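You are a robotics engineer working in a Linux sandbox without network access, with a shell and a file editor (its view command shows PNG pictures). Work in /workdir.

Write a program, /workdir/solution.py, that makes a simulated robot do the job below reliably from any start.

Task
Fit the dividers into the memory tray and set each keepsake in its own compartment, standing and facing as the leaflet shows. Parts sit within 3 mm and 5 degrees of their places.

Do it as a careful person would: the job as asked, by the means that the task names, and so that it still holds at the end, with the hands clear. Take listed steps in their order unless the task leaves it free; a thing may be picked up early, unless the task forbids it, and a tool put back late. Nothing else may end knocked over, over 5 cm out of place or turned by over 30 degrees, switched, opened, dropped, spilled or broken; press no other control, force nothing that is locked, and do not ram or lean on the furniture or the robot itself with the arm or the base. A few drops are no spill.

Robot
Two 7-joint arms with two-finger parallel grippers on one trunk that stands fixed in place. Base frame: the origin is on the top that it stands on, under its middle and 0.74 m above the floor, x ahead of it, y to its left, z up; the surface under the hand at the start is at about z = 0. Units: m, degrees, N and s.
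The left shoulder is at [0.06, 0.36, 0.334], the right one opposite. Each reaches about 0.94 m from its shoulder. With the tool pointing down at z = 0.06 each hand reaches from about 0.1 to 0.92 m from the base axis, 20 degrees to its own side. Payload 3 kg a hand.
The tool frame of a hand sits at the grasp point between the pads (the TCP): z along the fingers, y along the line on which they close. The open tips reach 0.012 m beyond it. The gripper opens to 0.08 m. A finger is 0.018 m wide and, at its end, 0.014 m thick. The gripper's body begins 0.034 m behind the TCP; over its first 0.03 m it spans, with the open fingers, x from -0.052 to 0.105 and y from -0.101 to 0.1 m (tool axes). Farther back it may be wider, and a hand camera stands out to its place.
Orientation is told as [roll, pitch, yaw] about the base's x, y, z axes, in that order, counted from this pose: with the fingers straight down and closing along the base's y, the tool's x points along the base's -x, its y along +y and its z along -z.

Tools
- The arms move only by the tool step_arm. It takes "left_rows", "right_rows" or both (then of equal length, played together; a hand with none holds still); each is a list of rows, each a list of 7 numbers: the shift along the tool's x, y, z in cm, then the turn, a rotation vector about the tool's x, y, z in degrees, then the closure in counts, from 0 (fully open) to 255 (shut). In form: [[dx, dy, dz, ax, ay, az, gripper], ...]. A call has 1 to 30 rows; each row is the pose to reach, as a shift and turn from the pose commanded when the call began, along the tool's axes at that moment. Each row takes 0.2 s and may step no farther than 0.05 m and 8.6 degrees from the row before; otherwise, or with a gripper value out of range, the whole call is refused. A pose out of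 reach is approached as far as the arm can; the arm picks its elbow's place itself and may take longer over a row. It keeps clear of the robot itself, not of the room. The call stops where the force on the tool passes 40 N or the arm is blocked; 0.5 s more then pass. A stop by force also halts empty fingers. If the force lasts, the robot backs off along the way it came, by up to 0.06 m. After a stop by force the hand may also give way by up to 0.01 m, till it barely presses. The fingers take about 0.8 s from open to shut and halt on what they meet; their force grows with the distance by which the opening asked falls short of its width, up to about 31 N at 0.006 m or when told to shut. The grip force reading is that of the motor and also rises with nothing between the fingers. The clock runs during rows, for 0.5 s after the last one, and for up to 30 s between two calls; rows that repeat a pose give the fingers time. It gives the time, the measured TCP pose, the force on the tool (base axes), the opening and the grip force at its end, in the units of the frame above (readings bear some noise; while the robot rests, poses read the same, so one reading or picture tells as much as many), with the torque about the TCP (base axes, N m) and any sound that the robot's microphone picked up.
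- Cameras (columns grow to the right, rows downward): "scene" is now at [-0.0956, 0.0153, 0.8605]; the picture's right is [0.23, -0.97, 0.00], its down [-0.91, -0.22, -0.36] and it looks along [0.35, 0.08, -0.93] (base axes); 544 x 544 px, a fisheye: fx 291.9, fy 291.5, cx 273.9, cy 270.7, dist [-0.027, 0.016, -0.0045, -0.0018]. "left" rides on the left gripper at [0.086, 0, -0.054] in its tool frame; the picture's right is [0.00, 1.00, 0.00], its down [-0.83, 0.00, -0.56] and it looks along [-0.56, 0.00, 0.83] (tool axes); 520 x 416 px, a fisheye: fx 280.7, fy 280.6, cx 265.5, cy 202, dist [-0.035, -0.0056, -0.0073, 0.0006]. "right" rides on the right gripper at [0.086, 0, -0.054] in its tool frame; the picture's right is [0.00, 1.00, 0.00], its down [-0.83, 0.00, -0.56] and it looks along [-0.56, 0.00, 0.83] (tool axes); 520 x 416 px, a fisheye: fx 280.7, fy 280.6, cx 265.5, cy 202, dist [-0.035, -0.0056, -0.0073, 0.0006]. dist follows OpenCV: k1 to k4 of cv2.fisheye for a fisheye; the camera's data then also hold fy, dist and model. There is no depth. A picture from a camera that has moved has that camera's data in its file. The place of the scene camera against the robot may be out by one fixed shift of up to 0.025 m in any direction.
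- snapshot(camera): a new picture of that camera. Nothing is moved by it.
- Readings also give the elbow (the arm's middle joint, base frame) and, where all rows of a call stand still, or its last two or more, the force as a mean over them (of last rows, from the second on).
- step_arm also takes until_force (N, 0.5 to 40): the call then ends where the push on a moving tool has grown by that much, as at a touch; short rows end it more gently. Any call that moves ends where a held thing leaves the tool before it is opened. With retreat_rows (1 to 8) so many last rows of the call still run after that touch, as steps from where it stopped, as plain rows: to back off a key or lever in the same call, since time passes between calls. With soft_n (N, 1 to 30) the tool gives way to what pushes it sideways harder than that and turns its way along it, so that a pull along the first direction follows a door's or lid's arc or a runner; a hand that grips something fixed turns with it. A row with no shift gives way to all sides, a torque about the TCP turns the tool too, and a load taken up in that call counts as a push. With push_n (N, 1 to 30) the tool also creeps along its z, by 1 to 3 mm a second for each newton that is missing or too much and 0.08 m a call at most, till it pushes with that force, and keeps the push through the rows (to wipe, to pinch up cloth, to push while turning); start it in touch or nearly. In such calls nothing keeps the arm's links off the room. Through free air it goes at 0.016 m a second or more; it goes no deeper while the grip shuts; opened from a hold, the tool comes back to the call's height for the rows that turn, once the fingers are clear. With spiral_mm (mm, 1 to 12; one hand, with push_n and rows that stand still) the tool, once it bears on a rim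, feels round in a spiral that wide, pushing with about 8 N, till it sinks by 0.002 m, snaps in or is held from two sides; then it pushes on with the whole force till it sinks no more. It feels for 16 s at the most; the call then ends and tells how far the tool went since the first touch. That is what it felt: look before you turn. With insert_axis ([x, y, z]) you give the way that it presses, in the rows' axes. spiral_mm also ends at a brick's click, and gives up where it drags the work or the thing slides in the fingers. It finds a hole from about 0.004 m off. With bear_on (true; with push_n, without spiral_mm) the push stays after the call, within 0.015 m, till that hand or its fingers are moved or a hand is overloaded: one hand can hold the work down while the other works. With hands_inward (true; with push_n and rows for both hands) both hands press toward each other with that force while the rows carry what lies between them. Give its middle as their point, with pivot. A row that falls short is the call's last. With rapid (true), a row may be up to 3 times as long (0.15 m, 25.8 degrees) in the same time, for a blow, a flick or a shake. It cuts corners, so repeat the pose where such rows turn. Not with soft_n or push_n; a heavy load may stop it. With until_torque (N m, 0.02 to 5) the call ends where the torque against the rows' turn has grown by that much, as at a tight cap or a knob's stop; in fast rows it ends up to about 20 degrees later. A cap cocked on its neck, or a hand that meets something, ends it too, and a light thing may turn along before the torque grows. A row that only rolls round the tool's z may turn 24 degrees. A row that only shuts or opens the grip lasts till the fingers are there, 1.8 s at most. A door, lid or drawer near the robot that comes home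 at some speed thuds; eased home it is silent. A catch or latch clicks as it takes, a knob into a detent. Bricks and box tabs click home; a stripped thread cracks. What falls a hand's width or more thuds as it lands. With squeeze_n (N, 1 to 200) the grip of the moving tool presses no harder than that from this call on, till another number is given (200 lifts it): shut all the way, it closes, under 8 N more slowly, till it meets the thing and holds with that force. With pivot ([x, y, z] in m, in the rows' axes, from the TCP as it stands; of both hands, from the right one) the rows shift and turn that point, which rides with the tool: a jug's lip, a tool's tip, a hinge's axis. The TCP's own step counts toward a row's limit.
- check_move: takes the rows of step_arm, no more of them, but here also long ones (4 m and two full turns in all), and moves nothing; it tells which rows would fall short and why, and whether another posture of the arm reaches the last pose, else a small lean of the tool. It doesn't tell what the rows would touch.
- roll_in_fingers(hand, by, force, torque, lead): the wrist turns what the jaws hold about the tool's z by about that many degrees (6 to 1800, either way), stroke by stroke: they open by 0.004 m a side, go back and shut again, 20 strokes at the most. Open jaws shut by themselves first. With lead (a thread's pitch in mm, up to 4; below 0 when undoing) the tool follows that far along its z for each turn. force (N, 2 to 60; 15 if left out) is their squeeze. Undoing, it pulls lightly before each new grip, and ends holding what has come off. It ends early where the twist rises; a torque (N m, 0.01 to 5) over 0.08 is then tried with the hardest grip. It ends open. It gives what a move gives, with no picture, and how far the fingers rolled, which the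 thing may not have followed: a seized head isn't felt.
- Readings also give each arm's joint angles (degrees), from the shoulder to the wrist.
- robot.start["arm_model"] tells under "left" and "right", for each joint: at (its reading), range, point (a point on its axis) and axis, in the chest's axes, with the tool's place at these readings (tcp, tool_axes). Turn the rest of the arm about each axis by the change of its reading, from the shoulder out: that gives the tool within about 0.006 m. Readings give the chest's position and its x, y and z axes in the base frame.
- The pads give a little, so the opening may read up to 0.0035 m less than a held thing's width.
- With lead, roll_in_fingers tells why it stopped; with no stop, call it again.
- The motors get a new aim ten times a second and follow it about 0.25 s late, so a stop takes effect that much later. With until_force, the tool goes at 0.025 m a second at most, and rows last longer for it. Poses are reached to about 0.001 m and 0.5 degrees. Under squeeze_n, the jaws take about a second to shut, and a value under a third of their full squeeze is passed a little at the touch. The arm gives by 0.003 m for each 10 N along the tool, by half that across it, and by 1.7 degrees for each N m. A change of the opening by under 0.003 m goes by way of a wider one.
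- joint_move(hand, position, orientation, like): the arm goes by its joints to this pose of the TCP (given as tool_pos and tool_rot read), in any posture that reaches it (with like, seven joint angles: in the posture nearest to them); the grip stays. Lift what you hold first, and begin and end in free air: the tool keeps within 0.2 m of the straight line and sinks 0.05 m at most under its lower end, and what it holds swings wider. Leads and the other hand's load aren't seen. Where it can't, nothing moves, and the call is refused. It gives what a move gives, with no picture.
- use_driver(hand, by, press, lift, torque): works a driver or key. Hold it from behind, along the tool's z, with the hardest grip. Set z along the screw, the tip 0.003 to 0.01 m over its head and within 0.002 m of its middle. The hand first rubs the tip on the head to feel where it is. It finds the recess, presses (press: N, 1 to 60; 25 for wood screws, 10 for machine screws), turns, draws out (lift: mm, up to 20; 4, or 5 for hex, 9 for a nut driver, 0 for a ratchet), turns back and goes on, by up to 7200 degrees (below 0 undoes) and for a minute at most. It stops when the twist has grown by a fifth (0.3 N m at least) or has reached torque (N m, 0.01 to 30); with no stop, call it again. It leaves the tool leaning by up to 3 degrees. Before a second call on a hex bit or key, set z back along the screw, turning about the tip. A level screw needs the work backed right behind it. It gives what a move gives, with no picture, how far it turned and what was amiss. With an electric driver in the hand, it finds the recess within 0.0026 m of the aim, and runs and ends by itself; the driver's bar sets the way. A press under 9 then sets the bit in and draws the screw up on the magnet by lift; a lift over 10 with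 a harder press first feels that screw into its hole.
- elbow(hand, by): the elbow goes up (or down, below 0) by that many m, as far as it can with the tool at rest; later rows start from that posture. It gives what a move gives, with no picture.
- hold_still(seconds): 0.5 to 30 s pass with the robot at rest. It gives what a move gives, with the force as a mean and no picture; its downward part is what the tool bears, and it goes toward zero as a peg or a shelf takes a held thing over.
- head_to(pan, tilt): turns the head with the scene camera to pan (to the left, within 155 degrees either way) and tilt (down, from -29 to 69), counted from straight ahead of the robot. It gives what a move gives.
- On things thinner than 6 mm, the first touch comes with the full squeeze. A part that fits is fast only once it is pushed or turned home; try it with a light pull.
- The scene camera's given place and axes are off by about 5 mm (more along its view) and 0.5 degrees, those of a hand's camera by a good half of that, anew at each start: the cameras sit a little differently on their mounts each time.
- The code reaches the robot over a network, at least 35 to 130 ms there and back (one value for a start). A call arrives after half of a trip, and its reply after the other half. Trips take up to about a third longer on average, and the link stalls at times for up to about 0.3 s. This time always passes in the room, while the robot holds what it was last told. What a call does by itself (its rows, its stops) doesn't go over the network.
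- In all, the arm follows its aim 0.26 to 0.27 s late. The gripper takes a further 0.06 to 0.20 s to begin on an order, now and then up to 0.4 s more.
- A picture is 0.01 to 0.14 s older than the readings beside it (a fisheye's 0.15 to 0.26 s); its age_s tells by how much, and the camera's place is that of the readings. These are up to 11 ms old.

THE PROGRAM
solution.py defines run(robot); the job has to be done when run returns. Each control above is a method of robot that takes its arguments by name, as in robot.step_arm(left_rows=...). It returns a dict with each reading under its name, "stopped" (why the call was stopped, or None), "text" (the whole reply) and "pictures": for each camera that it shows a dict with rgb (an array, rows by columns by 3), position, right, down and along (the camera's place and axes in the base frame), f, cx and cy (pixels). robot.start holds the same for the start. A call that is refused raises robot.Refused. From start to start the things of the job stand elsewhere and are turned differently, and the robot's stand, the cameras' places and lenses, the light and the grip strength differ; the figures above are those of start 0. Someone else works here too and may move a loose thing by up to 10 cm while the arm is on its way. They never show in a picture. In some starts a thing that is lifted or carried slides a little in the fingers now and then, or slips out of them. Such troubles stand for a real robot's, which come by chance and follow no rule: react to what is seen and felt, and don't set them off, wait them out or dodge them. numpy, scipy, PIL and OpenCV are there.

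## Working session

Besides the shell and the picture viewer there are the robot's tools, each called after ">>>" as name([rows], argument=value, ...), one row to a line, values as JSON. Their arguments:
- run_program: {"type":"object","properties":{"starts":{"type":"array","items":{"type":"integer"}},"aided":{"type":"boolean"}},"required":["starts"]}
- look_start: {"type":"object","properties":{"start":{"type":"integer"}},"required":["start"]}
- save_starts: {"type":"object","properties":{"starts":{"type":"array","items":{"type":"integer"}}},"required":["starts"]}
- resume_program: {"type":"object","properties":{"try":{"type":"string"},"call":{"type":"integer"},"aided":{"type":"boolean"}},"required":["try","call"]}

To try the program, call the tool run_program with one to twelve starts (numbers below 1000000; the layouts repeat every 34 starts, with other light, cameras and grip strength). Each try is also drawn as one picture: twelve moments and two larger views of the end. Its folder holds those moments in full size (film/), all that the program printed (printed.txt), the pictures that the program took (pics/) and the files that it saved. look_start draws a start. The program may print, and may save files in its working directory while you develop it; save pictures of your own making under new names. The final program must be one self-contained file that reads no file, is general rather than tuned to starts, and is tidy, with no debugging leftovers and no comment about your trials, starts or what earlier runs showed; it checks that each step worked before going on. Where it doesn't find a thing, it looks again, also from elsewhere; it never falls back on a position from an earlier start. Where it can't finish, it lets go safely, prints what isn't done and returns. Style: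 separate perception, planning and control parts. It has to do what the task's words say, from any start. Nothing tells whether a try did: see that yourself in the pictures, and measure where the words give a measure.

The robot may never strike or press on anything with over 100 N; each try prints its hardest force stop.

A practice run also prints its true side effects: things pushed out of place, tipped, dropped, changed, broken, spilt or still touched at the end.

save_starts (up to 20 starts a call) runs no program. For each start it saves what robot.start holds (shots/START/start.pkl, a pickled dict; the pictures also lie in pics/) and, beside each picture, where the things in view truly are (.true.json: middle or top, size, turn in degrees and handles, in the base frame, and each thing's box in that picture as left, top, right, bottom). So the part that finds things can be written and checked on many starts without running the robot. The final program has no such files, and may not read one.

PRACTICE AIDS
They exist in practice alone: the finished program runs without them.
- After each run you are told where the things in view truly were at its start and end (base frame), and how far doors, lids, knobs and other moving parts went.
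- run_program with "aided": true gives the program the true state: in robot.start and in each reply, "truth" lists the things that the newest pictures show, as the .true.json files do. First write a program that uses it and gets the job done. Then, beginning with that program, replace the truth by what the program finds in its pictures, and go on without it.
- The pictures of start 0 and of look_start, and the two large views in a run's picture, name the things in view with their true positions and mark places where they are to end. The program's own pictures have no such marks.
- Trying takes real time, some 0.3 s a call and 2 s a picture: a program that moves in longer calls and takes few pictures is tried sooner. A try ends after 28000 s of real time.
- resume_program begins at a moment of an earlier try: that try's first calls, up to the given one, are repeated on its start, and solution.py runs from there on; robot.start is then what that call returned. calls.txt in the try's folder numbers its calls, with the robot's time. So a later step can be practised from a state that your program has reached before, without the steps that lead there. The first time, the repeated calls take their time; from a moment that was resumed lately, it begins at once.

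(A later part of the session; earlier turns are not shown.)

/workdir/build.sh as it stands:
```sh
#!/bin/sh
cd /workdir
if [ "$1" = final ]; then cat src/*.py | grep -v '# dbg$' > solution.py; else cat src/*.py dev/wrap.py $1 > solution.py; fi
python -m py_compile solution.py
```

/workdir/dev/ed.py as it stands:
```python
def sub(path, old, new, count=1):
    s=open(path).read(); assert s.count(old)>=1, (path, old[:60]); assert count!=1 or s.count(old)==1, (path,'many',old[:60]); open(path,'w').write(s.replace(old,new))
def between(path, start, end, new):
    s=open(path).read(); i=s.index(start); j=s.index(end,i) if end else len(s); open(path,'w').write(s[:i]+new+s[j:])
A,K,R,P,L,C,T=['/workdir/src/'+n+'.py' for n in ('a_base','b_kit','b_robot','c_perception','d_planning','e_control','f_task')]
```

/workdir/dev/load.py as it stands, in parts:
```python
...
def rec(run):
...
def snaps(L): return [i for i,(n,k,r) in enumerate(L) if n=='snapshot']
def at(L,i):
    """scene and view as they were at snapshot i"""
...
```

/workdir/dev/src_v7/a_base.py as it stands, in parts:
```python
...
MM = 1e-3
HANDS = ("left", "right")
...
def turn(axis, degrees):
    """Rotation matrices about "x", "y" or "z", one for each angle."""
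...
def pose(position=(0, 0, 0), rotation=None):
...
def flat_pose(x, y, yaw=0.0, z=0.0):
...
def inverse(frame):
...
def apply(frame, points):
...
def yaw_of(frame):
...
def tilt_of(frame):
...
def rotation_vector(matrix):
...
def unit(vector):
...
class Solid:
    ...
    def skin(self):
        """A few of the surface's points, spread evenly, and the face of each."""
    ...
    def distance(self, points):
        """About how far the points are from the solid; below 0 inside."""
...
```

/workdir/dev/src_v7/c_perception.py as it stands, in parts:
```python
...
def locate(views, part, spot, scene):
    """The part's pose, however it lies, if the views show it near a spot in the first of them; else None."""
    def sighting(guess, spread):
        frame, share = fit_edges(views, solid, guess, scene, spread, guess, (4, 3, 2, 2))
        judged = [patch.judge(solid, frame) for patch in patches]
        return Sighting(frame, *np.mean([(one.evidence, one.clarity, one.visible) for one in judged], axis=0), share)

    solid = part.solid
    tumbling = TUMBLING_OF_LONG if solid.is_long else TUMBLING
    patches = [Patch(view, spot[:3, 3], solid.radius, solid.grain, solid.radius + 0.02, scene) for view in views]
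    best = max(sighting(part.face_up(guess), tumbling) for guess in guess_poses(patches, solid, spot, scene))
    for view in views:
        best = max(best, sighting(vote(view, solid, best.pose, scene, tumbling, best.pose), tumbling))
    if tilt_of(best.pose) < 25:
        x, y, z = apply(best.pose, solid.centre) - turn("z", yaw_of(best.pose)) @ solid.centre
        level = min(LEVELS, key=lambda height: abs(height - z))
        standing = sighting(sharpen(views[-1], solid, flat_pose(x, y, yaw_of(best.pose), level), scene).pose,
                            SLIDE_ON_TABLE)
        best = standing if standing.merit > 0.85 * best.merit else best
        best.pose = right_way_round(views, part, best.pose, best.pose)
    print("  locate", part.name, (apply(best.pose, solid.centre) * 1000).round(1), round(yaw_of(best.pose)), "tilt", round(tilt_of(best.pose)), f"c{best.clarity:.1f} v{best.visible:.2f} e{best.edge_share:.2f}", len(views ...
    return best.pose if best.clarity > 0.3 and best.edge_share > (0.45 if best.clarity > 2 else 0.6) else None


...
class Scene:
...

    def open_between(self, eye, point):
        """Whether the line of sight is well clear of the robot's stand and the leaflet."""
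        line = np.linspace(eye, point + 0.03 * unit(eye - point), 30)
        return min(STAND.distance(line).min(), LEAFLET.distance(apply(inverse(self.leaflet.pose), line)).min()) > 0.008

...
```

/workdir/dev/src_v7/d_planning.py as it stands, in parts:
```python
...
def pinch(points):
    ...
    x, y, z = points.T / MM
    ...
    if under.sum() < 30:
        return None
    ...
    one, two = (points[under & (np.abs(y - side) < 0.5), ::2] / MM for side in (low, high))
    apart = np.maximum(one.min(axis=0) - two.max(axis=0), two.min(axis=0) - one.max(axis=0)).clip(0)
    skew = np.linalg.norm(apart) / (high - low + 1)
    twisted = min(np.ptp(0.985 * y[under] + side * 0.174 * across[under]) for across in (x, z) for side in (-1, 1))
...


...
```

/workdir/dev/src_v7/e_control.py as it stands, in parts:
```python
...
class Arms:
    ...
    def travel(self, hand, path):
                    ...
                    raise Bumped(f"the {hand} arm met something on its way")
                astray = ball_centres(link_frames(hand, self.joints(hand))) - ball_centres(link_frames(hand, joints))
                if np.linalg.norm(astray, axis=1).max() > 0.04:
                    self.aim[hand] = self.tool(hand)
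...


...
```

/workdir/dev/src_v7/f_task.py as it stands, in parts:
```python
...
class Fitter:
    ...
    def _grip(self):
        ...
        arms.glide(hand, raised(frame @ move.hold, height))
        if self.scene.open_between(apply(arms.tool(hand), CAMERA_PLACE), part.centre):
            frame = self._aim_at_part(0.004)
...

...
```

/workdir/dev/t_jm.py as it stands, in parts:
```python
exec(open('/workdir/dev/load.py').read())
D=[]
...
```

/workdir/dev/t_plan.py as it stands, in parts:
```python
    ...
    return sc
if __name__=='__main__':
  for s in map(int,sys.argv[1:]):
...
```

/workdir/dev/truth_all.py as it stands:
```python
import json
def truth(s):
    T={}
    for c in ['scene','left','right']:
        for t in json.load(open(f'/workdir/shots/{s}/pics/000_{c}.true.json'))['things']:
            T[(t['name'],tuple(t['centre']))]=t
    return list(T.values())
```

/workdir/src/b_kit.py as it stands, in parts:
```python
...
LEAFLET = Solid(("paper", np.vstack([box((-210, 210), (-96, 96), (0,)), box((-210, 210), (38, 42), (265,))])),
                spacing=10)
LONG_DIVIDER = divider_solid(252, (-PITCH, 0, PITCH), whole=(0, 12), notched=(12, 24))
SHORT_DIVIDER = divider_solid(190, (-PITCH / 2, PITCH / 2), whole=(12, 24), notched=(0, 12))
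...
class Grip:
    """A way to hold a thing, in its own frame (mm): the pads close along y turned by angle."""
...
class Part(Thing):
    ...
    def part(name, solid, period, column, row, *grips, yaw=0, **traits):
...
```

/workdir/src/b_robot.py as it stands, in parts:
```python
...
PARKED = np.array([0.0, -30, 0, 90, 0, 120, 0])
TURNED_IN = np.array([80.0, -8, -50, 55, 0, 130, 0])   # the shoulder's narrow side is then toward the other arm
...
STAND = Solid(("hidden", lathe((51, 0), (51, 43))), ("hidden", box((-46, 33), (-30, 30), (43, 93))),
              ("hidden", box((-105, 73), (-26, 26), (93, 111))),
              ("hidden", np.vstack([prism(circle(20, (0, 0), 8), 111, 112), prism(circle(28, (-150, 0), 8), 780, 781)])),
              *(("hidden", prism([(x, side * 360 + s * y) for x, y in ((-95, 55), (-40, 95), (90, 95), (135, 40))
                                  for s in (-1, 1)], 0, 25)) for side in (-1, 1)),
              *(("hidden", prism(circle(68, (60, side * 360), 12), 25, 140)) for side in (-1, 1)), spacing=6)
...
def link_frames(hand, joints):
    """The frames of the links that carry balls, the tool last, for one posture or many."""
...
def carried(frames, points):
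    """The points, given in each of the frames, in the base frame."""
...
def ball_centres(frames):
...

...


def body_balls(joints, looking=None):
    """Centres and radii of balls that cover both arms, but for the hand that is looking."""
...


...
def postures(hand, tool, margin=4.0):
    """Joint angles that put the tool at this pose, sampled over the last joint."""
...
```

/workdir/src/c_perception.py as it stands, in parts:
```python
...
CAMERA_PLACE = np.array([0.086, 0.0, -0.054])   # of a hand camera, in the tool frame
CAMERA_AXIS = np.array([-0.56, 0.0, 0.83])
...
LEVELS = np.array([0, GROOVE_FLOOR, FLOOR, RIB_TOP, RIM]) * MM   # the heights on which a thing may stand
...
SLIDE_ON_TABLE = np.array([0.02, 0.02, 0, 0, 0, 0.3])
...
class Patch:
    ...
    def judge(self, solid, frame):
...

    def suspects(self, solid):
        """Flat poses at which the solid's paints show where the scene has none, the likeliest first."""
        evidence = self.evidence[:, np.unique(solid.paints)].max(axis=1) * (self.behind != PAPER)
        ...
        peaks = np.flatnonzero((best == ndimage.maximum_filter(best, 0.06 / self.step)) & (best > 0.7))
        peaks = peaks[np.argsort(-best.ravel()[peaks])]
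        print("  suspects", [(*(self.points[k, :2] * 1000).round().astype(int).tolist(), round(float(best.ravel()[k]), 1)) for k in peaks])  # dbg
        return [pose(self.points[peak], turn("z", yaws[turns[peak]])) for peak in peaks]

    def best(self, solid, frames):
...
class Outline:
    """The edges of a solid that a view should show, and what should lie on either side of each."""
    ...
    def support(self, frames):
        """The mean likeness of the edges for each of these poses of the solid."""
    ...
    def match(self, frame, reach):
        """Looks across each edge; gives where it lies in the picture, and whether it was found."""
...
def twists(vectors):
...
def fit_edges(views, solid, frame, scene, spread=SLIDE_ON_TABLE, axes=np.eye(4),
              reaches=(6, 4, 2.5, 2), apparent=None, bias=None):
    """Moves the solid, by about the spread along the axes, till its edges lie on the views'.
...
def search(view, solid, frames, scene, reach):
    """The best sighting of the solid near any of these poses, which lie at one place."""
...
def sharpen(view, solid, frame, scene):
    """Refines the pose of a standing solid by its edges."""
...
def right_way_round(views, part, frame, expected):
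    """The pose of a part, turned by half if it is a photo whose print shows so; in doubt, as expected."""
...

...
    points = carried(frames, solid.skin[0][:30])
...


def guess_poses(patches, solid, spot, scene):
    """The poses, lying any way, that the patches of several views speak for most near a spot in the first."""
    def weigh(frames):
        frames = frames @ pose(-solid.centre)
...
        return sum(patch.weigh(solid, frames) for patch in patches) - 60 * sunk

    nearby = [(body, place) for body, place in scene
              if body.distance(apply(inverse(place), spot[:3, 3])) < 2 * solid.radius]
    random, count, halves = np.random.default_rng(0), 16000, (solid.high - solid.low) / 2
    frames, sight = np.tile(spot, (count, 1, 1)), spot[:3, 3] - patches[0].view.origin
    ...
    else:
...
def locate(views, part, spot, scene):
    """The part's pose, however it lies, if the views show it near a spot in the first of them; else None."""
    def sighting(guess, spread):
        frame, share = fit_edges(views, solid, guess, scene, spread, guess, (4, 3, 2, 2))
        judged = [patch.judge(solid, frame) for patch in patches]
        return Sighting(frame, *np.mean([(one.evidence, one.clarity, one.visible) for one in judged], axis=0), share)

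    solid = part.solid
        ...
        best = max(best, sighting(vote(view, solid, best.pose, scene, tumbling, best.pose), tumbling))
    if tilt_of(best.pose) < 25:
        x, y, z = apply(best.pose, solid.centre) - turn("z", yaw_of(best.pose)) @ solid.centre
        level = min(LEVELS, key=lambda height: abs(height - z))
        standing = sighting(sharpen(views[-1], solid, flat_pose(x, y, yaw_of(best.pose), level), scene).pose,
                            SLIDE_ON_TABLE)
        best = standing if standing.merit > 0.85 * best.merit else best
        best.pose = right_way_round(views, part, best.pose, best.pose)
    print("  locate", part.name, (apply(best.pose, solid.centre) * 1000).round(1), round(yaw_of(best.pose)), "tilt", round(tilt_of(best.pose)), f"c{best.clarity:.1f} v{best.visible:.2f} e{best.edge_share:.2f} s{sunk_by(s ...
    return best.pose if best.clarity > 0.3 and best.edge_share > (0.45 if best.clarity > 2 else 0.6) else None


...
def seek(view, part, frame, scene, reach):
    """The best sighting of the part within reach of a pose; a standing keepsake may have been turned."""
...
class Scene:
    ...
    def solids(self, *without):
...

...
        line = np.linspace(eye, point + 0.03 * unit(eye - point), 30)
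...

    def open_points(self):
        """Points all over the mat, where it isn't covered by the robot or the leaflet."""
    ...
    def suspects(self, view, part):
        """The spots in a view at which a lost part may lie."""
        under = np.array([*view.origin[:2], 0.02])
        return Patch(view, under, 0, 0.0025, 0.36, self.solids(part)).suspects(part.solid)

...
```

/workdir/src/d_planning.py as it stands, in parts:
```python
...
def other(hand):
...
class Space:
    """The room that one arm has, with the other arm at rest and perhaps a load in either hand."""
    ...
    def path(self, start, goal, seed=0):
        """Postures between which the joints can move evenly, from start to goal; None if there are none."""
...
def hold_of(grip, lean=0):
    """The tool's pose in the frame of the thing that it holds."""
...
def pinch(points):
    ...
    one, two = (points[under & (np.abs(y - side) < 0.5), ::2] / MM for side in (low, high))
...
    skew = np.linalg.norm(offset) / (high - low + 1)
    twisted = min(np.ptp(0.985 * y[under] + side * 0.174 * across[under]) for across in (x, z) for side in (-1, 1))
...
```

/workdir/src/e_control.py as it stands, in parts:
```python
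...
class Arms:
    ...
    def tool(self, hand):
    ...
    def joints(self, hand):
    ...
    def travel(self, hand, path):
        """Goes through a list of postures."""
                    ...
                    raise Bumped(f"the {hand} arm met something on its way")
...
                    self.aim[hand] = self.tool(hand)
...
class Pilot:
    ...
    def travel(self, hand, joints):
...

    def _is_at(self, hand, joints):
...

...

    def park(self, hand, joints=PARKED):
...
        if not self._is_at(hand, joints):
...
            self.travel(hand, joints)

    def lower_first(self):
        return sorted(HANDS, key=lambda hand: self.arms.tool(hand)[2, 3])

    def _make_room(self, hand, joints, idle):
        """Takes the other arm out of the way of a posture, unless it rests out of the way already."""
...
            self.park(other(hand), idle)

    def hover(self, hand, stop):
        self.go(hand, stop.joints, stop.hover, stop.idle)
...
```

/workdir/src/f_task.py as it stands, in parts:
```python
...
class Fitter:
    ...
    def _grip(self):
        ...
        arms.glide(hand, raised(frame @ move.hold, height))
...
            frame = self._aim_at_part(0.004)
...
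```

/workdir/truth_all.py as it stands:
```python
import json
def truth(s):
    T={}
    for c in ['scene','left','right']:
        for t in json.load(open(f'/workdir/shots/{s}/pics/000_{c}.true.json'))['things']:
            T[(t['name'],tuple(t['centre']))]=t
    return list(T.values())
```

View /workdir/pics/m.png

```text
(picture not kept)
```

```bash
cd /workdir; cd dev; export OMP_NUM_THREADS=1 OPENBLAS_NUM_THREADS=1; python - <<'E'
from ed import *
between(C,"    def _is_at(self, hand, joints):","    def hover(self, hand, stop):",'''    def _is_at(self, hand, joints):
        return apart(hand, self.arms.joints(hand), joints) < 0.02

    def _has_room(self, hand, joints, idle):
        return Space(self.scene, hand, idle).gaps(joints[None])[0, 0] > 0.03

    def park(self, hand, joints=PARKED):
        """Takes an arm to a posture of rest; first the other one, if that is in the way."""
        if not self._is_at(hand, joints):
            if not self._has_room(other(hand), self.arms.joints(other(hand)), joints):
                self.travel(other(hand), PARKED)
            self.travel(hand, joints)

    def lower_first(self):
        return sorted(HANDS, key=lambda hand: self.arms.tool(hand)[2, 3])

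    def _make_room(self, hand, joints, idle):
        """Takes the other arm out of the way of a posture, unless it rests out of the way already."""
        if not (self._is_at(other(hand), TURNED_IN) and self._has_room(hand, joints, TURNED_IN)):
            self.park(other(hand), idle)

''')
sub(C,'''                astray = ball_centres(link_frames(hand, self.joints(hand))) - ball_centres(link_frames(hand, joints))
                if np.linalg.norm(astray, axis=1).max() > 0.04:''','''                if apart(hand, self.joints(hand), joints) > 0.04:''')
sub(R,'''def body_balls(joints, looking=None):''','''def apart(hand, one, another):
    """The most that any bit of an arm is apart in two postures."""
    return np.linalg.norm(np.subtract(*ball_centres(link_frames(hand, [one, another]))), axis=1).max()


def body_balls(joints, looking=None):''')
sub(L,"    apart = np.maximum(one.min(axis=0) - two.max(axis=0), two.min(axis=0) - one.max(axis=0)).clip(0)\n    skew = np.linalg.norm(apart)","    offset = np.maximum(one.min(axis=0) - two.max(axis=0), two.min(axis=0) - one.max(axis=0)).clip(0)\n    skew = np.linalg.norm(offset)")
between(P,"    def open_between(self, eye, point):","    def open_points(self):",'''    def open_between(self, eye, point, *more):
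        """Whether the line of sight is steep, and clear of the stand, the leaflet and more (solid, pose) pairs."""
        line = np.linspace(eye, point + 0.03 * unit(eye - point), 30)
        gaps = [solid.distance(apply(inverse(frame), line))
                for solid, frame in ((STAND, np.eye(4)), (LEAFLET, self.leaflet.pose), *more)]
        return np.min(gaps) > 0.008 and unit(eye - point)[2] > 0.5

''')
sub(T,"        if self.scene.open_between(apply(arms.tool(hand), CAMERA_PLACE), part.centre):","        if self.scene.open_between(apply(arms.tool(hand), CAMERA_PLACE), part.centre, *self.scene.solids(part)):")
between(P,"def guess_poses(patches, solid, spot, scene):","    random, count, halves =",'''def sunk_by(solid, frames, scene):
    """How deep the solid would lie in the table or in (solid, pose) pairs, at each of these poses."""
    points = carried(frames, solid.skin[0][:30])
    gaps = [points[..., 2], *(body.distance(apply(inverse(place), points)) for body, place in scene)]
    return -np.min(gaps, axis=(0, -1))


def guess_poses(patches, solid, spot, scene):
    """The poses, lying any way, that the patches of several views speak for most near a spot in the first."""
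    def weigh(frames):
        frames = frames @ pose(-solid.centre)
        sunk = np.maximum(sunk_by(solid, frames, nearby) - 2.5 * MM, 0)
        return sum(patch.weigh(solid, frames) for patch in patches) - 60 * sunk

    nearby = [(body, place) for body, place in scene
              if body.distance(apply(inverse(place), spot[:3, 3])) < 2 * solid.radius]
''')
sub(P,'''f"c{best.clarity:.1f} v{best.visible:.2f} e{best.edge_share:.2f}", len(views))  # dbg''','''f"c{best.clarity:.1f} v{best.visible:.2f} e{best.edge_share:.2f} s{sunk_by(solid, best.pose, scene) * 1000:.1f}", len(views))  # dbg''')
E
ls; grep -h "locate" ../runs/0[12]*/notes.txt ../runs/030*/notes.txt | grep -v "c-" | sed -E 's/ +/ /g' | cut -c1-100 | awk '{print}' | tail -70
```

```text
c.py
cam.py
drops.py
e1.py
ed.py
kin0.py
load.py
loc0.pkl
loc1.pkl
mk_drops.py
mk_resume.py
n.sh
names.py
paint0.py
percep0.py
s.sh
src_v1
src_v2
src_v3
src_v4
src_v5
src_v6
src_v7
t1.py
t_bias.py
t_body.py
t_body2.py
t_bundle.py
t_cal.py
t_cam.py
t_cell.py
t_div.py
t_drop.py
t_err.py
t_exam.py
t_flip.py
t_flip2.py
t_furn.py
t_gap.py
t_hand.py
t_ik.py
t_ins.py
t_jm.py
t_loc.py
t_look.py
t_moved.py
t_p8.py
t_paint.py
t_plan.py
t_probe.py
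t_regrip.py
t_right.py
t_search.py
t_see.py
t_seq.py
t_shape.py
t_shape2.py
t_slide.py
t_slip.py
t_stat.py
t_surv.py
t_table.py
t_tol.py
t_top.py
t_tray.py
t_wall.py
truth_all.py
v.py
v1.py
wrap.py
x1.py
x10.py
x11.py
x12.py
x13.py
x14.py
x15.py
x16.py
x17.py
x18.py
x2.py
x3.py
x4.py
x5.py
x6.py
x7.py
x8.py
x9.py
xlib.py
[685] locate pail [ 301.8 -121.3 14. ] 40 tilt 0 c3.6 v1.00 e0.76 4
[720] locate pail [315.6 -33.7 15.4] -54 tilt 82 c3.9 v1.00 e0.94 4
[762] locate pail [ 300.2 -120.8 14. ] 141 tilt 0 c4.1 v1.00 e0.73 4
[832] locate star [329.1 74. 8.9] 111 tilt 0 c3.8 v0.93 e0.91 4
[899] locate lighthouse [277.5 -13.6 23.8] -146 tilt 0 c3.9 v1.00 e0.81 4
[962] locate sunset photo [291.1 195.5 18.5] -168 tilt 180 c4.0 v0.94 e0.93 4
[268] locate beach hut [ 461.7 -123.1 14.5] 77 tilt 91 c4.5 v1.00 e0.89 4
[307] locate beach hut [182.2 36.1 17.4] -134 tilt 0 c4.6 v1.00 e0.95 4
[367] locate lighthouse [ 280.3 -137.4 23.8] 67 tilt 0 c3.7 v1.00 e0.90 4
[432] locate heart [ 106.2 -171.4 8.5] -122 tilt 0 c3.8 v1.00 e0.87 4
[461] locate heart [163.4 -56.2 13.5] -156 tilt 90 c3.5 v0.99 e0.83 4
[499] locate heart [138.4 116.4 8.5] -88 tilt 0 c2.9 v1.00 e0.95 4
[299] locate heart [241.4 11.2 42.5] -105 tilt 0 c4.2 v1.00 e0.77 4
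[373] locate star [294.9 -8.5 8.9] -155 tilt 0 c4.3 v1.00 e0.71 4
[430] locate beach hut [385.6 -86.5 17.4] -138 tilt 0 c4.7 v1.00 e0.84 4
[526] locate compass [338. -11.9 11.1] 10 tilt 175 c3.6 v1.00 e0.95 4
[551] locate compass [338.2 -11.9 11.6] 54 tilt 173 c3.6 v1.00 e0.91 4
[577] locate compass [337.8 -11.8 10.8] 151 tilt 176 c3.6 v1.00 e0.92 4
[616] locate compass [422.1 -36.9 17.8] 118 tilt 93 c3.6 v1.00 e0.86 4
[650] locate compass [420.2 -40.5 8.9] 89 tilt 0 c4.5 v1.00 e0.83 4
[281] locate lighthouse [465.8 -76.4 23.8] 157 tilt 0 c4.1 v0.97 e0.90 4
[394] locate star [384.6 70.4 8.9] -129 tilt 0 c3.6 v1.00 e0.83 4
[472] locate boat [ 334.8 -116.2 26. ] 42 tilt 0 c2.4 v1.00 e0.86 4
[565] locate sand bottle [ 469. -113.1 21.1] -71 tilt 0 c4.5 v0.98 e0.85 4
[314] locate sand bottle [ 79.2 148.2 21.1] 77 tilt 0 c4.1 v1.00 e0.74 4
[373] locate lighthouse [439.7 203.2 23.7] -122 tilt 0 c3.7 v0.85 e0.78 4
[398] locate lighthouse [443.2 202.5 23.8] -105 tilt 0 c3.8 v0.90 e0.79 4
[513] locate beach hut [ 256.5 -160.2 17.4] 3 tilt 0 c4.3 v1.00 e0.93 4
[562] locate sunset photo [83.7 -0.6 9.6] -172 tilt 0 c3.8 v0.95 e0.84 3
[581] locate sunset photo [83.7 -0.3 9.6] -172 tilt 0 c3.8 v0.96 e0.85 3
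[599] locate sunset photo [83.7 -0.5 9.6] -173 tilt 0 c3.9 v0.95 e0.86 3
[617] locate sunset photo [83.6 -0.5 9.6] -172 tilt 0 c3.8 v0.97 e0.86 3
[635] locate sunset photo [83.7 -0.5 9.6] -173 tilt 0 c3.8 v0.97 e0.84 3
[659] locate sunset photo [83.6 -0.6 9.6] -173 tilt 0 c3.8 v0.95 e0.85 3
[678] locate sunset photo [83.6 -0.5 9.6] -173 tilt 0 c3.8 v0.96 e0.85 3
[696] locate sunset photo [83.7 -0.4 9.6] -173 tilt 0 c3.8 v0.96 e0.86 3
[715] locate sunset photo [83.8 -0.5 9.6] -172 tilt 0 c3.8 v0.96 e0.85 3
[639] locate sunset photo [ 412.6 -118.4 9.6] -171 tilt 0 c3.9 v1.00 e0.93 4
[666] locate sunset photo [390.4 56.3 9.6] -67 tilt 0 c3.5 v1.00 e0.90 4
[729] locate pail [330.1 19.5 14. ] -106 tilt 0 c4.1 v1.00 e0.79 4
[318] locate beach photo [602.8 -73.7 9.6] 141 tilt 0 c3.3 v1.00 e0.86 4
[785] locate pail [338.9 26.1 30.3] -143 tilt 44 c2.9 v1.00 e0.88 4
[812] locate pail [336.3 32.5 24. ] 39 tilt 0 c4.1 v1.00 e0.89 4
[538] locate sand bottle [392.1 -26.7 21.1] -76 tilt 0 c4.5 v1.00 e0.76 4
[81] locate long divider [368.9 152.1 35.2] 87 tilt 6 c1.2 v0.95 e0.80 4
[420] locate lighthouse [262.9 0.9 23.7] -73 tilt 0 c3.8 v0.94 e0.73 4
[452] locate compass [506.3 165.9 8.9] 171 tilt 0 c4.2 v1.00 e0.73 4
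[334] locate star [508.9 113.4 8.9] -41 tilt 0 c4.3 v1.00 e0.91 4
[1070] locate heart [126.2 207. 8.5] -64 tilt 0 c4.0 v0.84 e0.85 4
[1156] locate beach hut [355.9 -28.3 17.4] -99 tilt 0 c4.5 v1.00 e0.87 4
[1309] locate heart [127. 206.6 8.5] -64 tilt 0 c3.9 v1.00 e0.84 4
[1880] locate heart [125.5 207. 8.5] -62 tilt 0 c4.0 v0.83 e0.91 4
[401] locate boat [366.3 10. 16. ] 130 tilt 0 c3.6 v1.00 e0.82 4
[346] locate beach photo [102.9 -18.6 9.6] 172 tilt 0 c3.2 v1.00 e0.84 4
[394] locate beach photo [ 43.1 95.8 100. ] 33 tilt 51 c0.0 v0.44 e0.24 4
[413] locate beach photo [105.7 48.8 -7.8] 179 tilt 6 c1.1 v0.59 e0.37 4
[431] locate beach photo [102.9 -18.6 9.6] 172 tilt 0 c3.2 v1.00 e0.85 4
[485] locate beach photo [-34.6 96.5 9.1] -45 tilt 53 c0.5 v0.28 e0.10 4
[513] locate beach photo [99.2 -3.9 44. ] 81 tilt 16 c0.7 v0.98 e0.26 4
[531] locate beach photo [102.8 -18.7 9.6] 172 tilt 0 c3.2 v1.00 e0.86 4
[1236] locate pail [ 63.6 -177.1 14. ] 158 tilt 0 c4.1 v1.00 e0.81 4
[1372] locate beach photo [-28.5 104.4 1.4] -112 tilt 38 c0.7 v0.43 e0.11 4
[1392] locate beach photo [100.7 47. 9.6] -175 tilt 0 c0.1 v1.00 e0.19 4
[1410] locate beach photo [102.9 -18.6 9.6] 172 tilt 0 c3.1 v0.83 e0.87 4
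[507] locate heart [174.5 312.8 8.5] -99 tilt 0 c3.0 v1.00 e0.95 1
[577] locate beach hut [ 424.3 -109.8 9.4] -126 tilt 178 c4.7 v1.00 e0.81 4
[593] locate beach hut [ 424.2 -109.9 17.4] -126 tilt 0 c4.7 v1.00 e0.88 4
[824] locate sunset photo [ 12.8 -153.5 9.6] 113 tilt 0 c3.8 v1.00 e0.90 4
[85] locate long divider [374.9 507.7 20.5] 66 tilt 180 c2.6 v0.95 e0.96 4
[294] locate short divider [240.3 203.5 7.3] 87 tilt 110 c1.0 v0.32 e0.76 4
```

```bash
cd /workdir/dev; cat t_drop.py; cat wrap.py
```

```text
exec(open('/workdir/dev/t_slide.py').read().split("if __name__")[0])
rows={}
for n,L in recs(sys.argv[1]):
    txt=open(f'runs/{n}/notes.txt').read()
    for name,hand,idx in episodes(n,L):
        if 'divider' in name or len(idx)<3: continue
        m=[m for m in re.finditer(r'\[(\d+)\]   down (\S+) (\S+)',txt) if int(m[1])>=idx[-1]-1]
        if not m or int(m[0][1])>idx[-1]+6: continue
        m=m[0]; rel=[]
        for i in idx[-3:]:
            T=[t for t in truth_at(L,i) if t['name']==NAMES[name]]; tool=toolof(state(L,i),hand)
            if T: rel.append(apply(inverse(tool),T[0]['centre'])); y0=T[0]['yaw']-yaw_of(tool)
        j=int(m[1]); tool=toolof(state(L,j),hand); tool2=toolof(state(L,j+1),hand)
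        k=[s for s in snaps(L) if s>j+1][0]; T=[t for t in truth_at(L,k) if t['name']==NAMES[name]]
        if not T or not rel: continue
        d=(np.array(T[0]['centre'])-apply(tool,np.mean(rel,0)))@tool[:3,:3]*1000
        rows.setdefault(name,[]).append(f"{n[9:]}:{j} L{float(m[2])*1000:.0f}{m[3][0]} ({d[0]:.1f},{d[1]:.1f} {wrap(T[0]['yaw']-yaw_of(tool)-y0):.0f}°)")
for k,v in rows.items(): print(k[:9],' | '.join(v))


import pickle as _pk, time as _tm, traceback as _tb
np.set_printoptions(suppress=True, linewidth=200, precision=4)
_run = run
class _Rec:
    def __init__(s, r):
        s.t0 = _tm.time(); s._r = r; s.start = r.start; s.Refused = r.Refused; s.log = [("start", {}, dict(r.start))]; s.t = {}
    def __getattr__(s, n):
        def f(**k):
            t = _tm.time()
            if t - s.t0 > 2700: raise TimeoutError("dev limit")
            try:
                r = getattr(s._r, n)(**k)
            except s.Refused as e:
                s.log.append((n, k, "refused: " + str(e))); raise
            s.t[n] = s.t.get(n, 0) + _tm.time() - t
            s.log.append((n, k, dict(r))); return r
        return f
def run(robot):
    import builtins
    rec = _Rec(robot); t = _tm.time(); lines = []
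    globals()["print"] = lambda *a: lines.append(f"[{len(rec.log) - 1}] " + " ".join(map(str, a)))
    look = Pilot.look
    def noted(job, name):
        view = look(job, name); sc = job.scene; c = view.camera
        rec.log[-1][2]["belief"] = dict(name=name, table=(sc.table.low, sc.table.high), camera=(c.mount_error.copy(), c.shift.copy(), c.tint.copy()),
            poses=[t.pose for t in (sc.tray, sc.holder, sc.leaflet, *sc.parts)], fitted=[p.fitted for p in sc.parts])
        return view
    Pilot.look = noted
    try:
        _run(rec)
    except Exception:
        lines.append(_tb.format_exc()); builtins.print(lines[-1][-600:])
    _pk.dump(rec.log, open("rec.pkl", "wb")); open("notes.txt", "w").write("\n".join(lines) + "\n")
    builtins.print(lines[-1][-200:], "| real", round(_tm.time() - t), {k: round(v) for k, v in rec.t.items()})
```

```bash
cd /workdir; export OMP_NUM_THREADS=1 OPENBLAS_NUM_THREADS=1; grep -n "def sunk_by\|def apart\|def _has_room" src/*.py; cat > dev/mk_loc.py <<'E'
"""collects the locate calls of runs into /tmp/loc/*.pkl"""
exec(open('/workdir/dev/load.py').read())
import re
os.makedirs('/tmp/loc',exist_ok=True)
for d in sorted(sum((glob.glob(f'/workdir/runs/{p}*') for p in sys.argv[1:]),[])):
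    if not os.path.exists(d+'/rec.pkl'): continue
    lines=open(d+'/notes.txt').read().split('\n')
    if not any('locate' in l for l in lines): continue
    L=pickle.load(open(d+'/rec.pkl','rb')); S=snaps(L); first=None
    def pack(i):
        st={}
        for _,_,q in L[:i+1]:
            if isinstance(q,dict): st.update(q)
        st={k:v for k,v in st.items() if k not in('text','arm_model')}
        return [('snapshot',L[i][1],st)]
    for l in lines:
        m=re.match(r'\[(\d+)\]\s+suspects',l)
        if m: first=int(m[1])
        m=re.match(r'\[(\d+)\]\s+locate ([a-z ]+) \[.* (\d)$',l)
        if m and first:
            i,n=int(m[1]),int(m[3]); idx=[first]+([s for s in S if s<=i][-(n-1):] if n>1 else [])
            pickle.dump((m[2],l,[pack(j) for j in idx]),open(f'/tmp/loc/{os.path.basename(d)}_{i:04d}.pkl','wb'))
    del L
E
cat > dev/t_loc2.py <<'E'
exec(open('/workdir/dev/load.py').read())
import re,io,contextlib
def case(f):
    name,line,packs=pickle.load(open(f,'rb'))
    sv=[at(p,0) for p in packs]; sc=sv[0][0]; views=[v for _,v in sv]
    part=[p for p in sc.parts if p.name==name and p.pose is None][0]
    with contextlib.redirect_stdout(io.StringIO()): spots=sc.suspects(views[0],part)
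    aim=apply(views[-1].tool,CAMERA_PLACE+(0.18+part.solid.radius/2)*CAMERA_AXIS)
    spot=min(spots,key=lambda s:np.linalg.norm(s[:3,3]-aim)) if len(views)>1 else spots[0]
    return sc,views,part,spot,line
if __name__=='__main__':
  for f in sorted(sum((glob.glob(f'/tmp/loc/{p}*') for p in sys.argv[1:]),[])):
    try: sc,views,part,spot,line=case(f)
    except Exception as e: print(f,e); continue
    b=io.StringIO()
    with contextlib.redirect_stdout(b): r=locate(views,part,spot,sc.solids(part))
    z=lambda s:re.sub(r' +',' ',s.split('locate ')[1].strip())
    old,new=z(line),z(b.getvalue())
    same=old.split(' c')[0]==new.split(' c')[0]
    print(os.path.basename(f)[:-4].replace('start',''),'OK' if r is not None else '--',new,'' if same else '   WAS '+old.split('[')[1],flush=True)
E
python dev/mk_loc.py 02 030; ls /tmp/loc | wc -l; ls /tmp/loc | cut -c1-3 | uniq -c; (python dev/t_loc2.py 02[0-5] > /tmp/l1.txt & python dev/t_loc2.py 02[6-9] 030 > /tmp/l2.txt; wait); cat /tmp/l1.txt /tmp/l2.txt | grep OK | awk '{for(i=1;i<=NF;i++) if($i ~ /^s-?[0-9]/){v=substr($i,2)+0; if (v>1.2 || /divider/) print}}' | cut -c1-105
```

```text
src/b_robot.py:87:def apart(hand, one, another):
src/c_perception.py:408:def sunk_by(solid, frames, scene):
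src/e_control.py:211:    def _has_room(self, hand, joints, idle):
134
      5 025
     85 027
      3 028
      6 029
     35 030
Still running in the background as job /tmp/bash_jobs.1000/0f3e477b66b5 (pid 4187).
```

```bash
wc -l /tmp/l1.txt /tmp/l2.txt; cat /tmp/l1.txt /tmp/l2.txt | grep OK | awk '{for(i=1;i<=NF;i++) if($i ~ /^s-?[0-9]/){v=substr($i,2)+0; if (v>1.2 || /divider/) print}}' | cut -c1-105
```

```text
    5 /tmp/l1.txt
   93 /tmp/l2.txt
   98 total
025_34_0151 OK long divider [405.1 440.3 11.3] 119 tilt 76 c3.1 v0.93 e0.93 s3.0 4 
025_34_0332 OK short divider [348.2 176.7 46. ] 125 tilt 0 c1.0 v0.99 e0.95 s0.0 4 
025_36_0071 OK long divider [454.8 468.1 13.7] 83 tilt 66 c2.7 v0.88 e0.77 s-1.0 4 
025_38_0074 OK long divider [379.7 362.5 35. ] 128 tilt 17 c3.5 v1.00 e0.88 s-1.7 4    WAS 379.7 362.5 35
025_38_0257 OK short divider [375. 340. 28.8] 104 tilt 92 c3.0 v1.00 e0.77 s-1.8 4    WAS 375. 340.1 28.8
027_107_0451 OK beach hut [ 262.3 -160.4 9. ] -45 tilt 172 c4.7 v1.00 e0.81 s5.6 4    WAS  261.5 -159.7 7
027_107_0468 OK beach hut [ 262.6 -161. 10.7] -41 tilt 99 c4.5 v1.00 e0.80 s4.6 4    WAS  262.8 -161. 11.
027_109_0428 OK short divider [344.1 541.3 18. ] 112 tilt 0 c2.3 v0.92 e0.76 s2.3 4 
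027_110_0461 OK heart [163.4 -56.2 13.6] -157 tilt 90 c3.5 v0.99 e0.83 s4.5 4    WAS 163.4 -56.2 13.5] -1
029_149_0081 OK long divider [368.9 152.1 35.2] 87 tilt 6 c1.2 v0.95 e0.81 s-0.2 4 
```

```bash
cd /workdir/dev; export OMP_NUM_THREADS=1 OPENBLAS_NUM_THREADS=1; python - <<'E'
from ed import *
between(P,"    if tilt_of(best.pose) < 25:\n        x, y, z = apply(best.pose, solid.centre)",'    print("  locate"','''    x, y, z = apply(best.pose, solid.centre) - turn("z", yaw_of(best.pose)) @ solid.centre
    upright = flat_pose(x, y, yaw_of(best.pose), min(LEVELS, key=lambda height: abs(height - z)))
    if tilt_of(best.pose) < 25:
        standing = sighting(sharpen(views[-1], solid, upright, scene).pose, SLIDE_ON_TABLE)
        best = standing if standing.merit > 0.85 * best.merit else best
        best.pose = right_way_round(views, part, best.pose, best.pose)
    elif not part.is_divider:
        best = max(best, sighting(seek(views[-1], part, upright, scene, 0.01).pose, SLIDE_ON_TABLE))
''')
sub(P,'''        judged = [patch.judge(solid, frame) for patch in patches]
''','''        judged = [patch.judge(solid, frame) for patch in patches]
        share *= np.interp(sunk_by(solid, frame, scene), (3 * MM, 9 * MM), (1, 0))
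''')
E
cd ..; python dev/t_loc2.py 027_start107_045 027_start107_046 027_start110_0461 030_start177 030_start183 | cut -c1-150
```

```text
027_107_0451 OK beach hut [ 261.2 -159.4 17.4] -44 tilt 0 c4.7 v1.00 e0.90 s-1.1 4    WAS  261.5 -159.7 7.5] -45 tilt 178 c4.7 v1.00 e0.81 4
027_107_0468 OK beach hut [ 261.2 -159.4 17.4] 135 tilt 0 c4.7 v1.00 e0.94 s-1.1 4    WAS  262.8 -161. 11.4] -45 tilt 102 c4.4 v1.00 e0.81 4
027_110_0461 OK heart [163.4 -56.2 13.5] 24 tilt 90 c3.5 v0.99 e0.78 s3.3 4    WAS 163.4 -56.2 13.5] -156 tilt 90 c3.5 v0.99 e0.83 4
030_177_0577 OK beach hut [ 424.3 -109.9 17.4] -125 tilt 0 c4.7 v1.00 e0.83 s-1.1 4    WAS  424.3 -109.8 9.4] -126 tilt 178 c4.7 v1.00 e0.81 4
030_177_0593 OK beach hut [ 424.2 -109.9 17.4] -126 tilt 0 c4.7 v1.00 e0.88 s-1.1 4 
030_183_0073 -- long divider [249.6 584. 18. ] 69 tilt 0 c-0.8 v0.66 e0.57 s2.0 4    WAS 249.7 584. 18. ] 69 tilt 0 c-0.8 v0.66 e0.57 4
030_183_0085 OK long divider [374.9 507.7 20.5] 66 tilt 180 c2.6 v0.95 e0.96 s-2.5 4 
030_183_0294 -- short divider [248.9 212.9 13.3] 86 tilt 50 c0.6 v0.61 e0.57 s2.7 4    WAS 240.3 203.5 7.3] 87 tilt 110 c1.0 v0.32 e0.76 4
```

```bash
cd /workdir/dev; export OMP_NUM_THREADS=1 OPENBLAS_NUM_THREADS=1; python - <<'E'
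from ed import *
sub(P,"    return best.pose if best.clarity > 0.3 and best.edge_share > (0.45 if best.clarity > 2 else 0.6) else None",
'''    sure = best.edge_share > 0.45 if best.clarity > 2 else best.clarity > 0.3 and best.edge_share * best.visible > 0.55
    return best.pose if sure else None''')
sub(P,'''    def suspects(self, solid):
        """Flat poses at which the solid's paints show where the scene has none, the likeliest first."""''','''    def suspects(self, solid, start):
        """Flat poses at which the solid's paints show where the scene has none; plain ones near the start first."""''')
sub(P,'''        peaks = peaks[np.argsort(-best.ravel()[peaks])]
''','''        peaks = peaks[np.argsort(np.linalg.norm(self.points[peaks] - start, axis=1) / 0.3 - np.log(best.flat[peaks]))]
''')
sub(P,".suspects(part.solid)",".suspects(part.solid, part.last_place)")
E
cd ..; cat > /tmp/a.py <<'E'
exec(open('/workdir/dev/load.py').read())
L=pickle.load(open('/workdir/runs/030_start183/rec.pkl','rb'))
for i in [s for s in snaps(L) if 279<s<295 or 405<s<420]:
    sc,v=at(L,i); p=sc.parts[3]; p.pose=None; p.last_place=np.array([.37,.38,.09]); print(i,end=''); sc.suspects(v,p)
print(sc.holder.pose@flat_pose(0,.042)[:,3])
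E
python /tmp/a.py
cat > dev/t_hang.py <<'E'
exec(open('/workdir/dev/load.py').read())
import re
for d in sorted(sum((glob.glob(f'/workdir/runs/{p}*') for p in sys.argv[1:]),[])):
    L=pickle.load(open(d+'/rec.pkl','rb')); S=snaps(L); out=[]
    txt=open(d+'/notes.txt').read()
    for m in re.finditer(r'\[(\d+)\] (long|short) divider (left|right) \S+ True 4 \[ *(\S+) +\S+ +(\S+) *\] (\d+)',txt):
        g=re.search(r'\[(\d+)\]   gripped',txt[m.end():]); i=[s for s in S if s>int(g[1])][0]
        sc,v=at(L,i)
        if v.tool is None or m[6]!='0' or L[i][1]['camera']!=m[3]: continue
        solid=LONG_DIVIDER if m[2]=='long' else SHORT_DIVIDER
        held=inverse(hold_of(Grip(4,float(m[5])-12,x=float(m[4])))); sol=sc.solids()
        pitches=np.arange(-60,21,4.); sup=[]
        for a in pitches:
            f=v.tool@pose(rotation=turn('y',a))@held; sup.append(Outline(v,solid,f,sol).support(f[None]@twists(np.array([[0,y,0,0,0,w] for y in (-.0006,-.0003,0,.0003,.0006) for w in (-.01,-.005,0,.005,.01)]))).max())
        f,share=fit_edges([v],solid,v.tool@held,sol,np.array([.0002,.0005,.002,0,.03,.02]),v.tool,(3,2,2))
        out.append(f"{m[2][0]}{m[4]} {pitches[np.argmax(sup)]:.0f}° e{share:.2f} {rotation_vector(inverse(v.tool)@f@inverse(held))[1]:.0f}")
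    print(os.path.basename(d)[-3:],' | '.join(out),flush=True); del L
E
python dev/t_hang.py 030
```

```text
282  suspects [(226, 147, 2.2), (306, 192, 0.7)]
288  suspects []
291  suspects []
294  suspects [(308, 153, 1.1)]
411  suspects [(230, 209, 2.1), (317, 287, 1.0), (377, 472, 0.9), (307, 192, 0.7)]
418  suspects []
[0.3455 0.4444 0.     1.    ]
151 l0. -4° e0.97 -0 | s-62. 20° e0.94 -0 | s-62. 20° e0.94 -1
153 l0. 0° e0.96 0 | l40. 0° e1.00 -0 | s-8. 0° e1.00 2 | s-8. 0° e0.95 1
154 l0. 0° e0.93 -0 | l0. 0° e0.98 -0 | s-8. 0° e0.94 0 | s-8. 0° e0.93 0 | s-8. 0° e0.95 0
155 l0. 0° e0.77 3
156 l0. 0° e0.89 0 | l-40. 0° e0.82 0
171 l-40. 0° e0.96 -0 | l0. 0° e0.95 -0 | s-8. 0° e0.94 -0
172 l0. 0° e0.93 1 | s-8. 0° e0.87 0 | s-8. -40° e0.82 0
174 l0. 0° e0.69 -2 | l0. -4° e0.83 4 | s-8. 0° e0.73 -2
175 l0. 0° e0.98 0 | l40. 0° e0.93 -0 | s-62. -40° e0.92 -0 | s-62. 0° e0.94 1 | s-8. 0° e0.94 1
177 l0. 0° e1.00 -0
178 l0. 0° e0.98 -0 | l0. -4° e0.96 0 | s-8. 0° e0.94 -0 | s-8. 0° e0.89 0 | s-8. 0° e0.94 0
183 s-62. -40° e0.93 -0
```

```bash
cd /workdir; pkill -f t_loc2; ./build.sh; python dev/names.py | head -5
```

```text
undefined []
unused ['__getattr__', '__gt__', '__init__']
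long [306, 307, 426, 874, 963, 1477, 1514, 1517, 2124, 2491, 2545, 2677, 2696]
```

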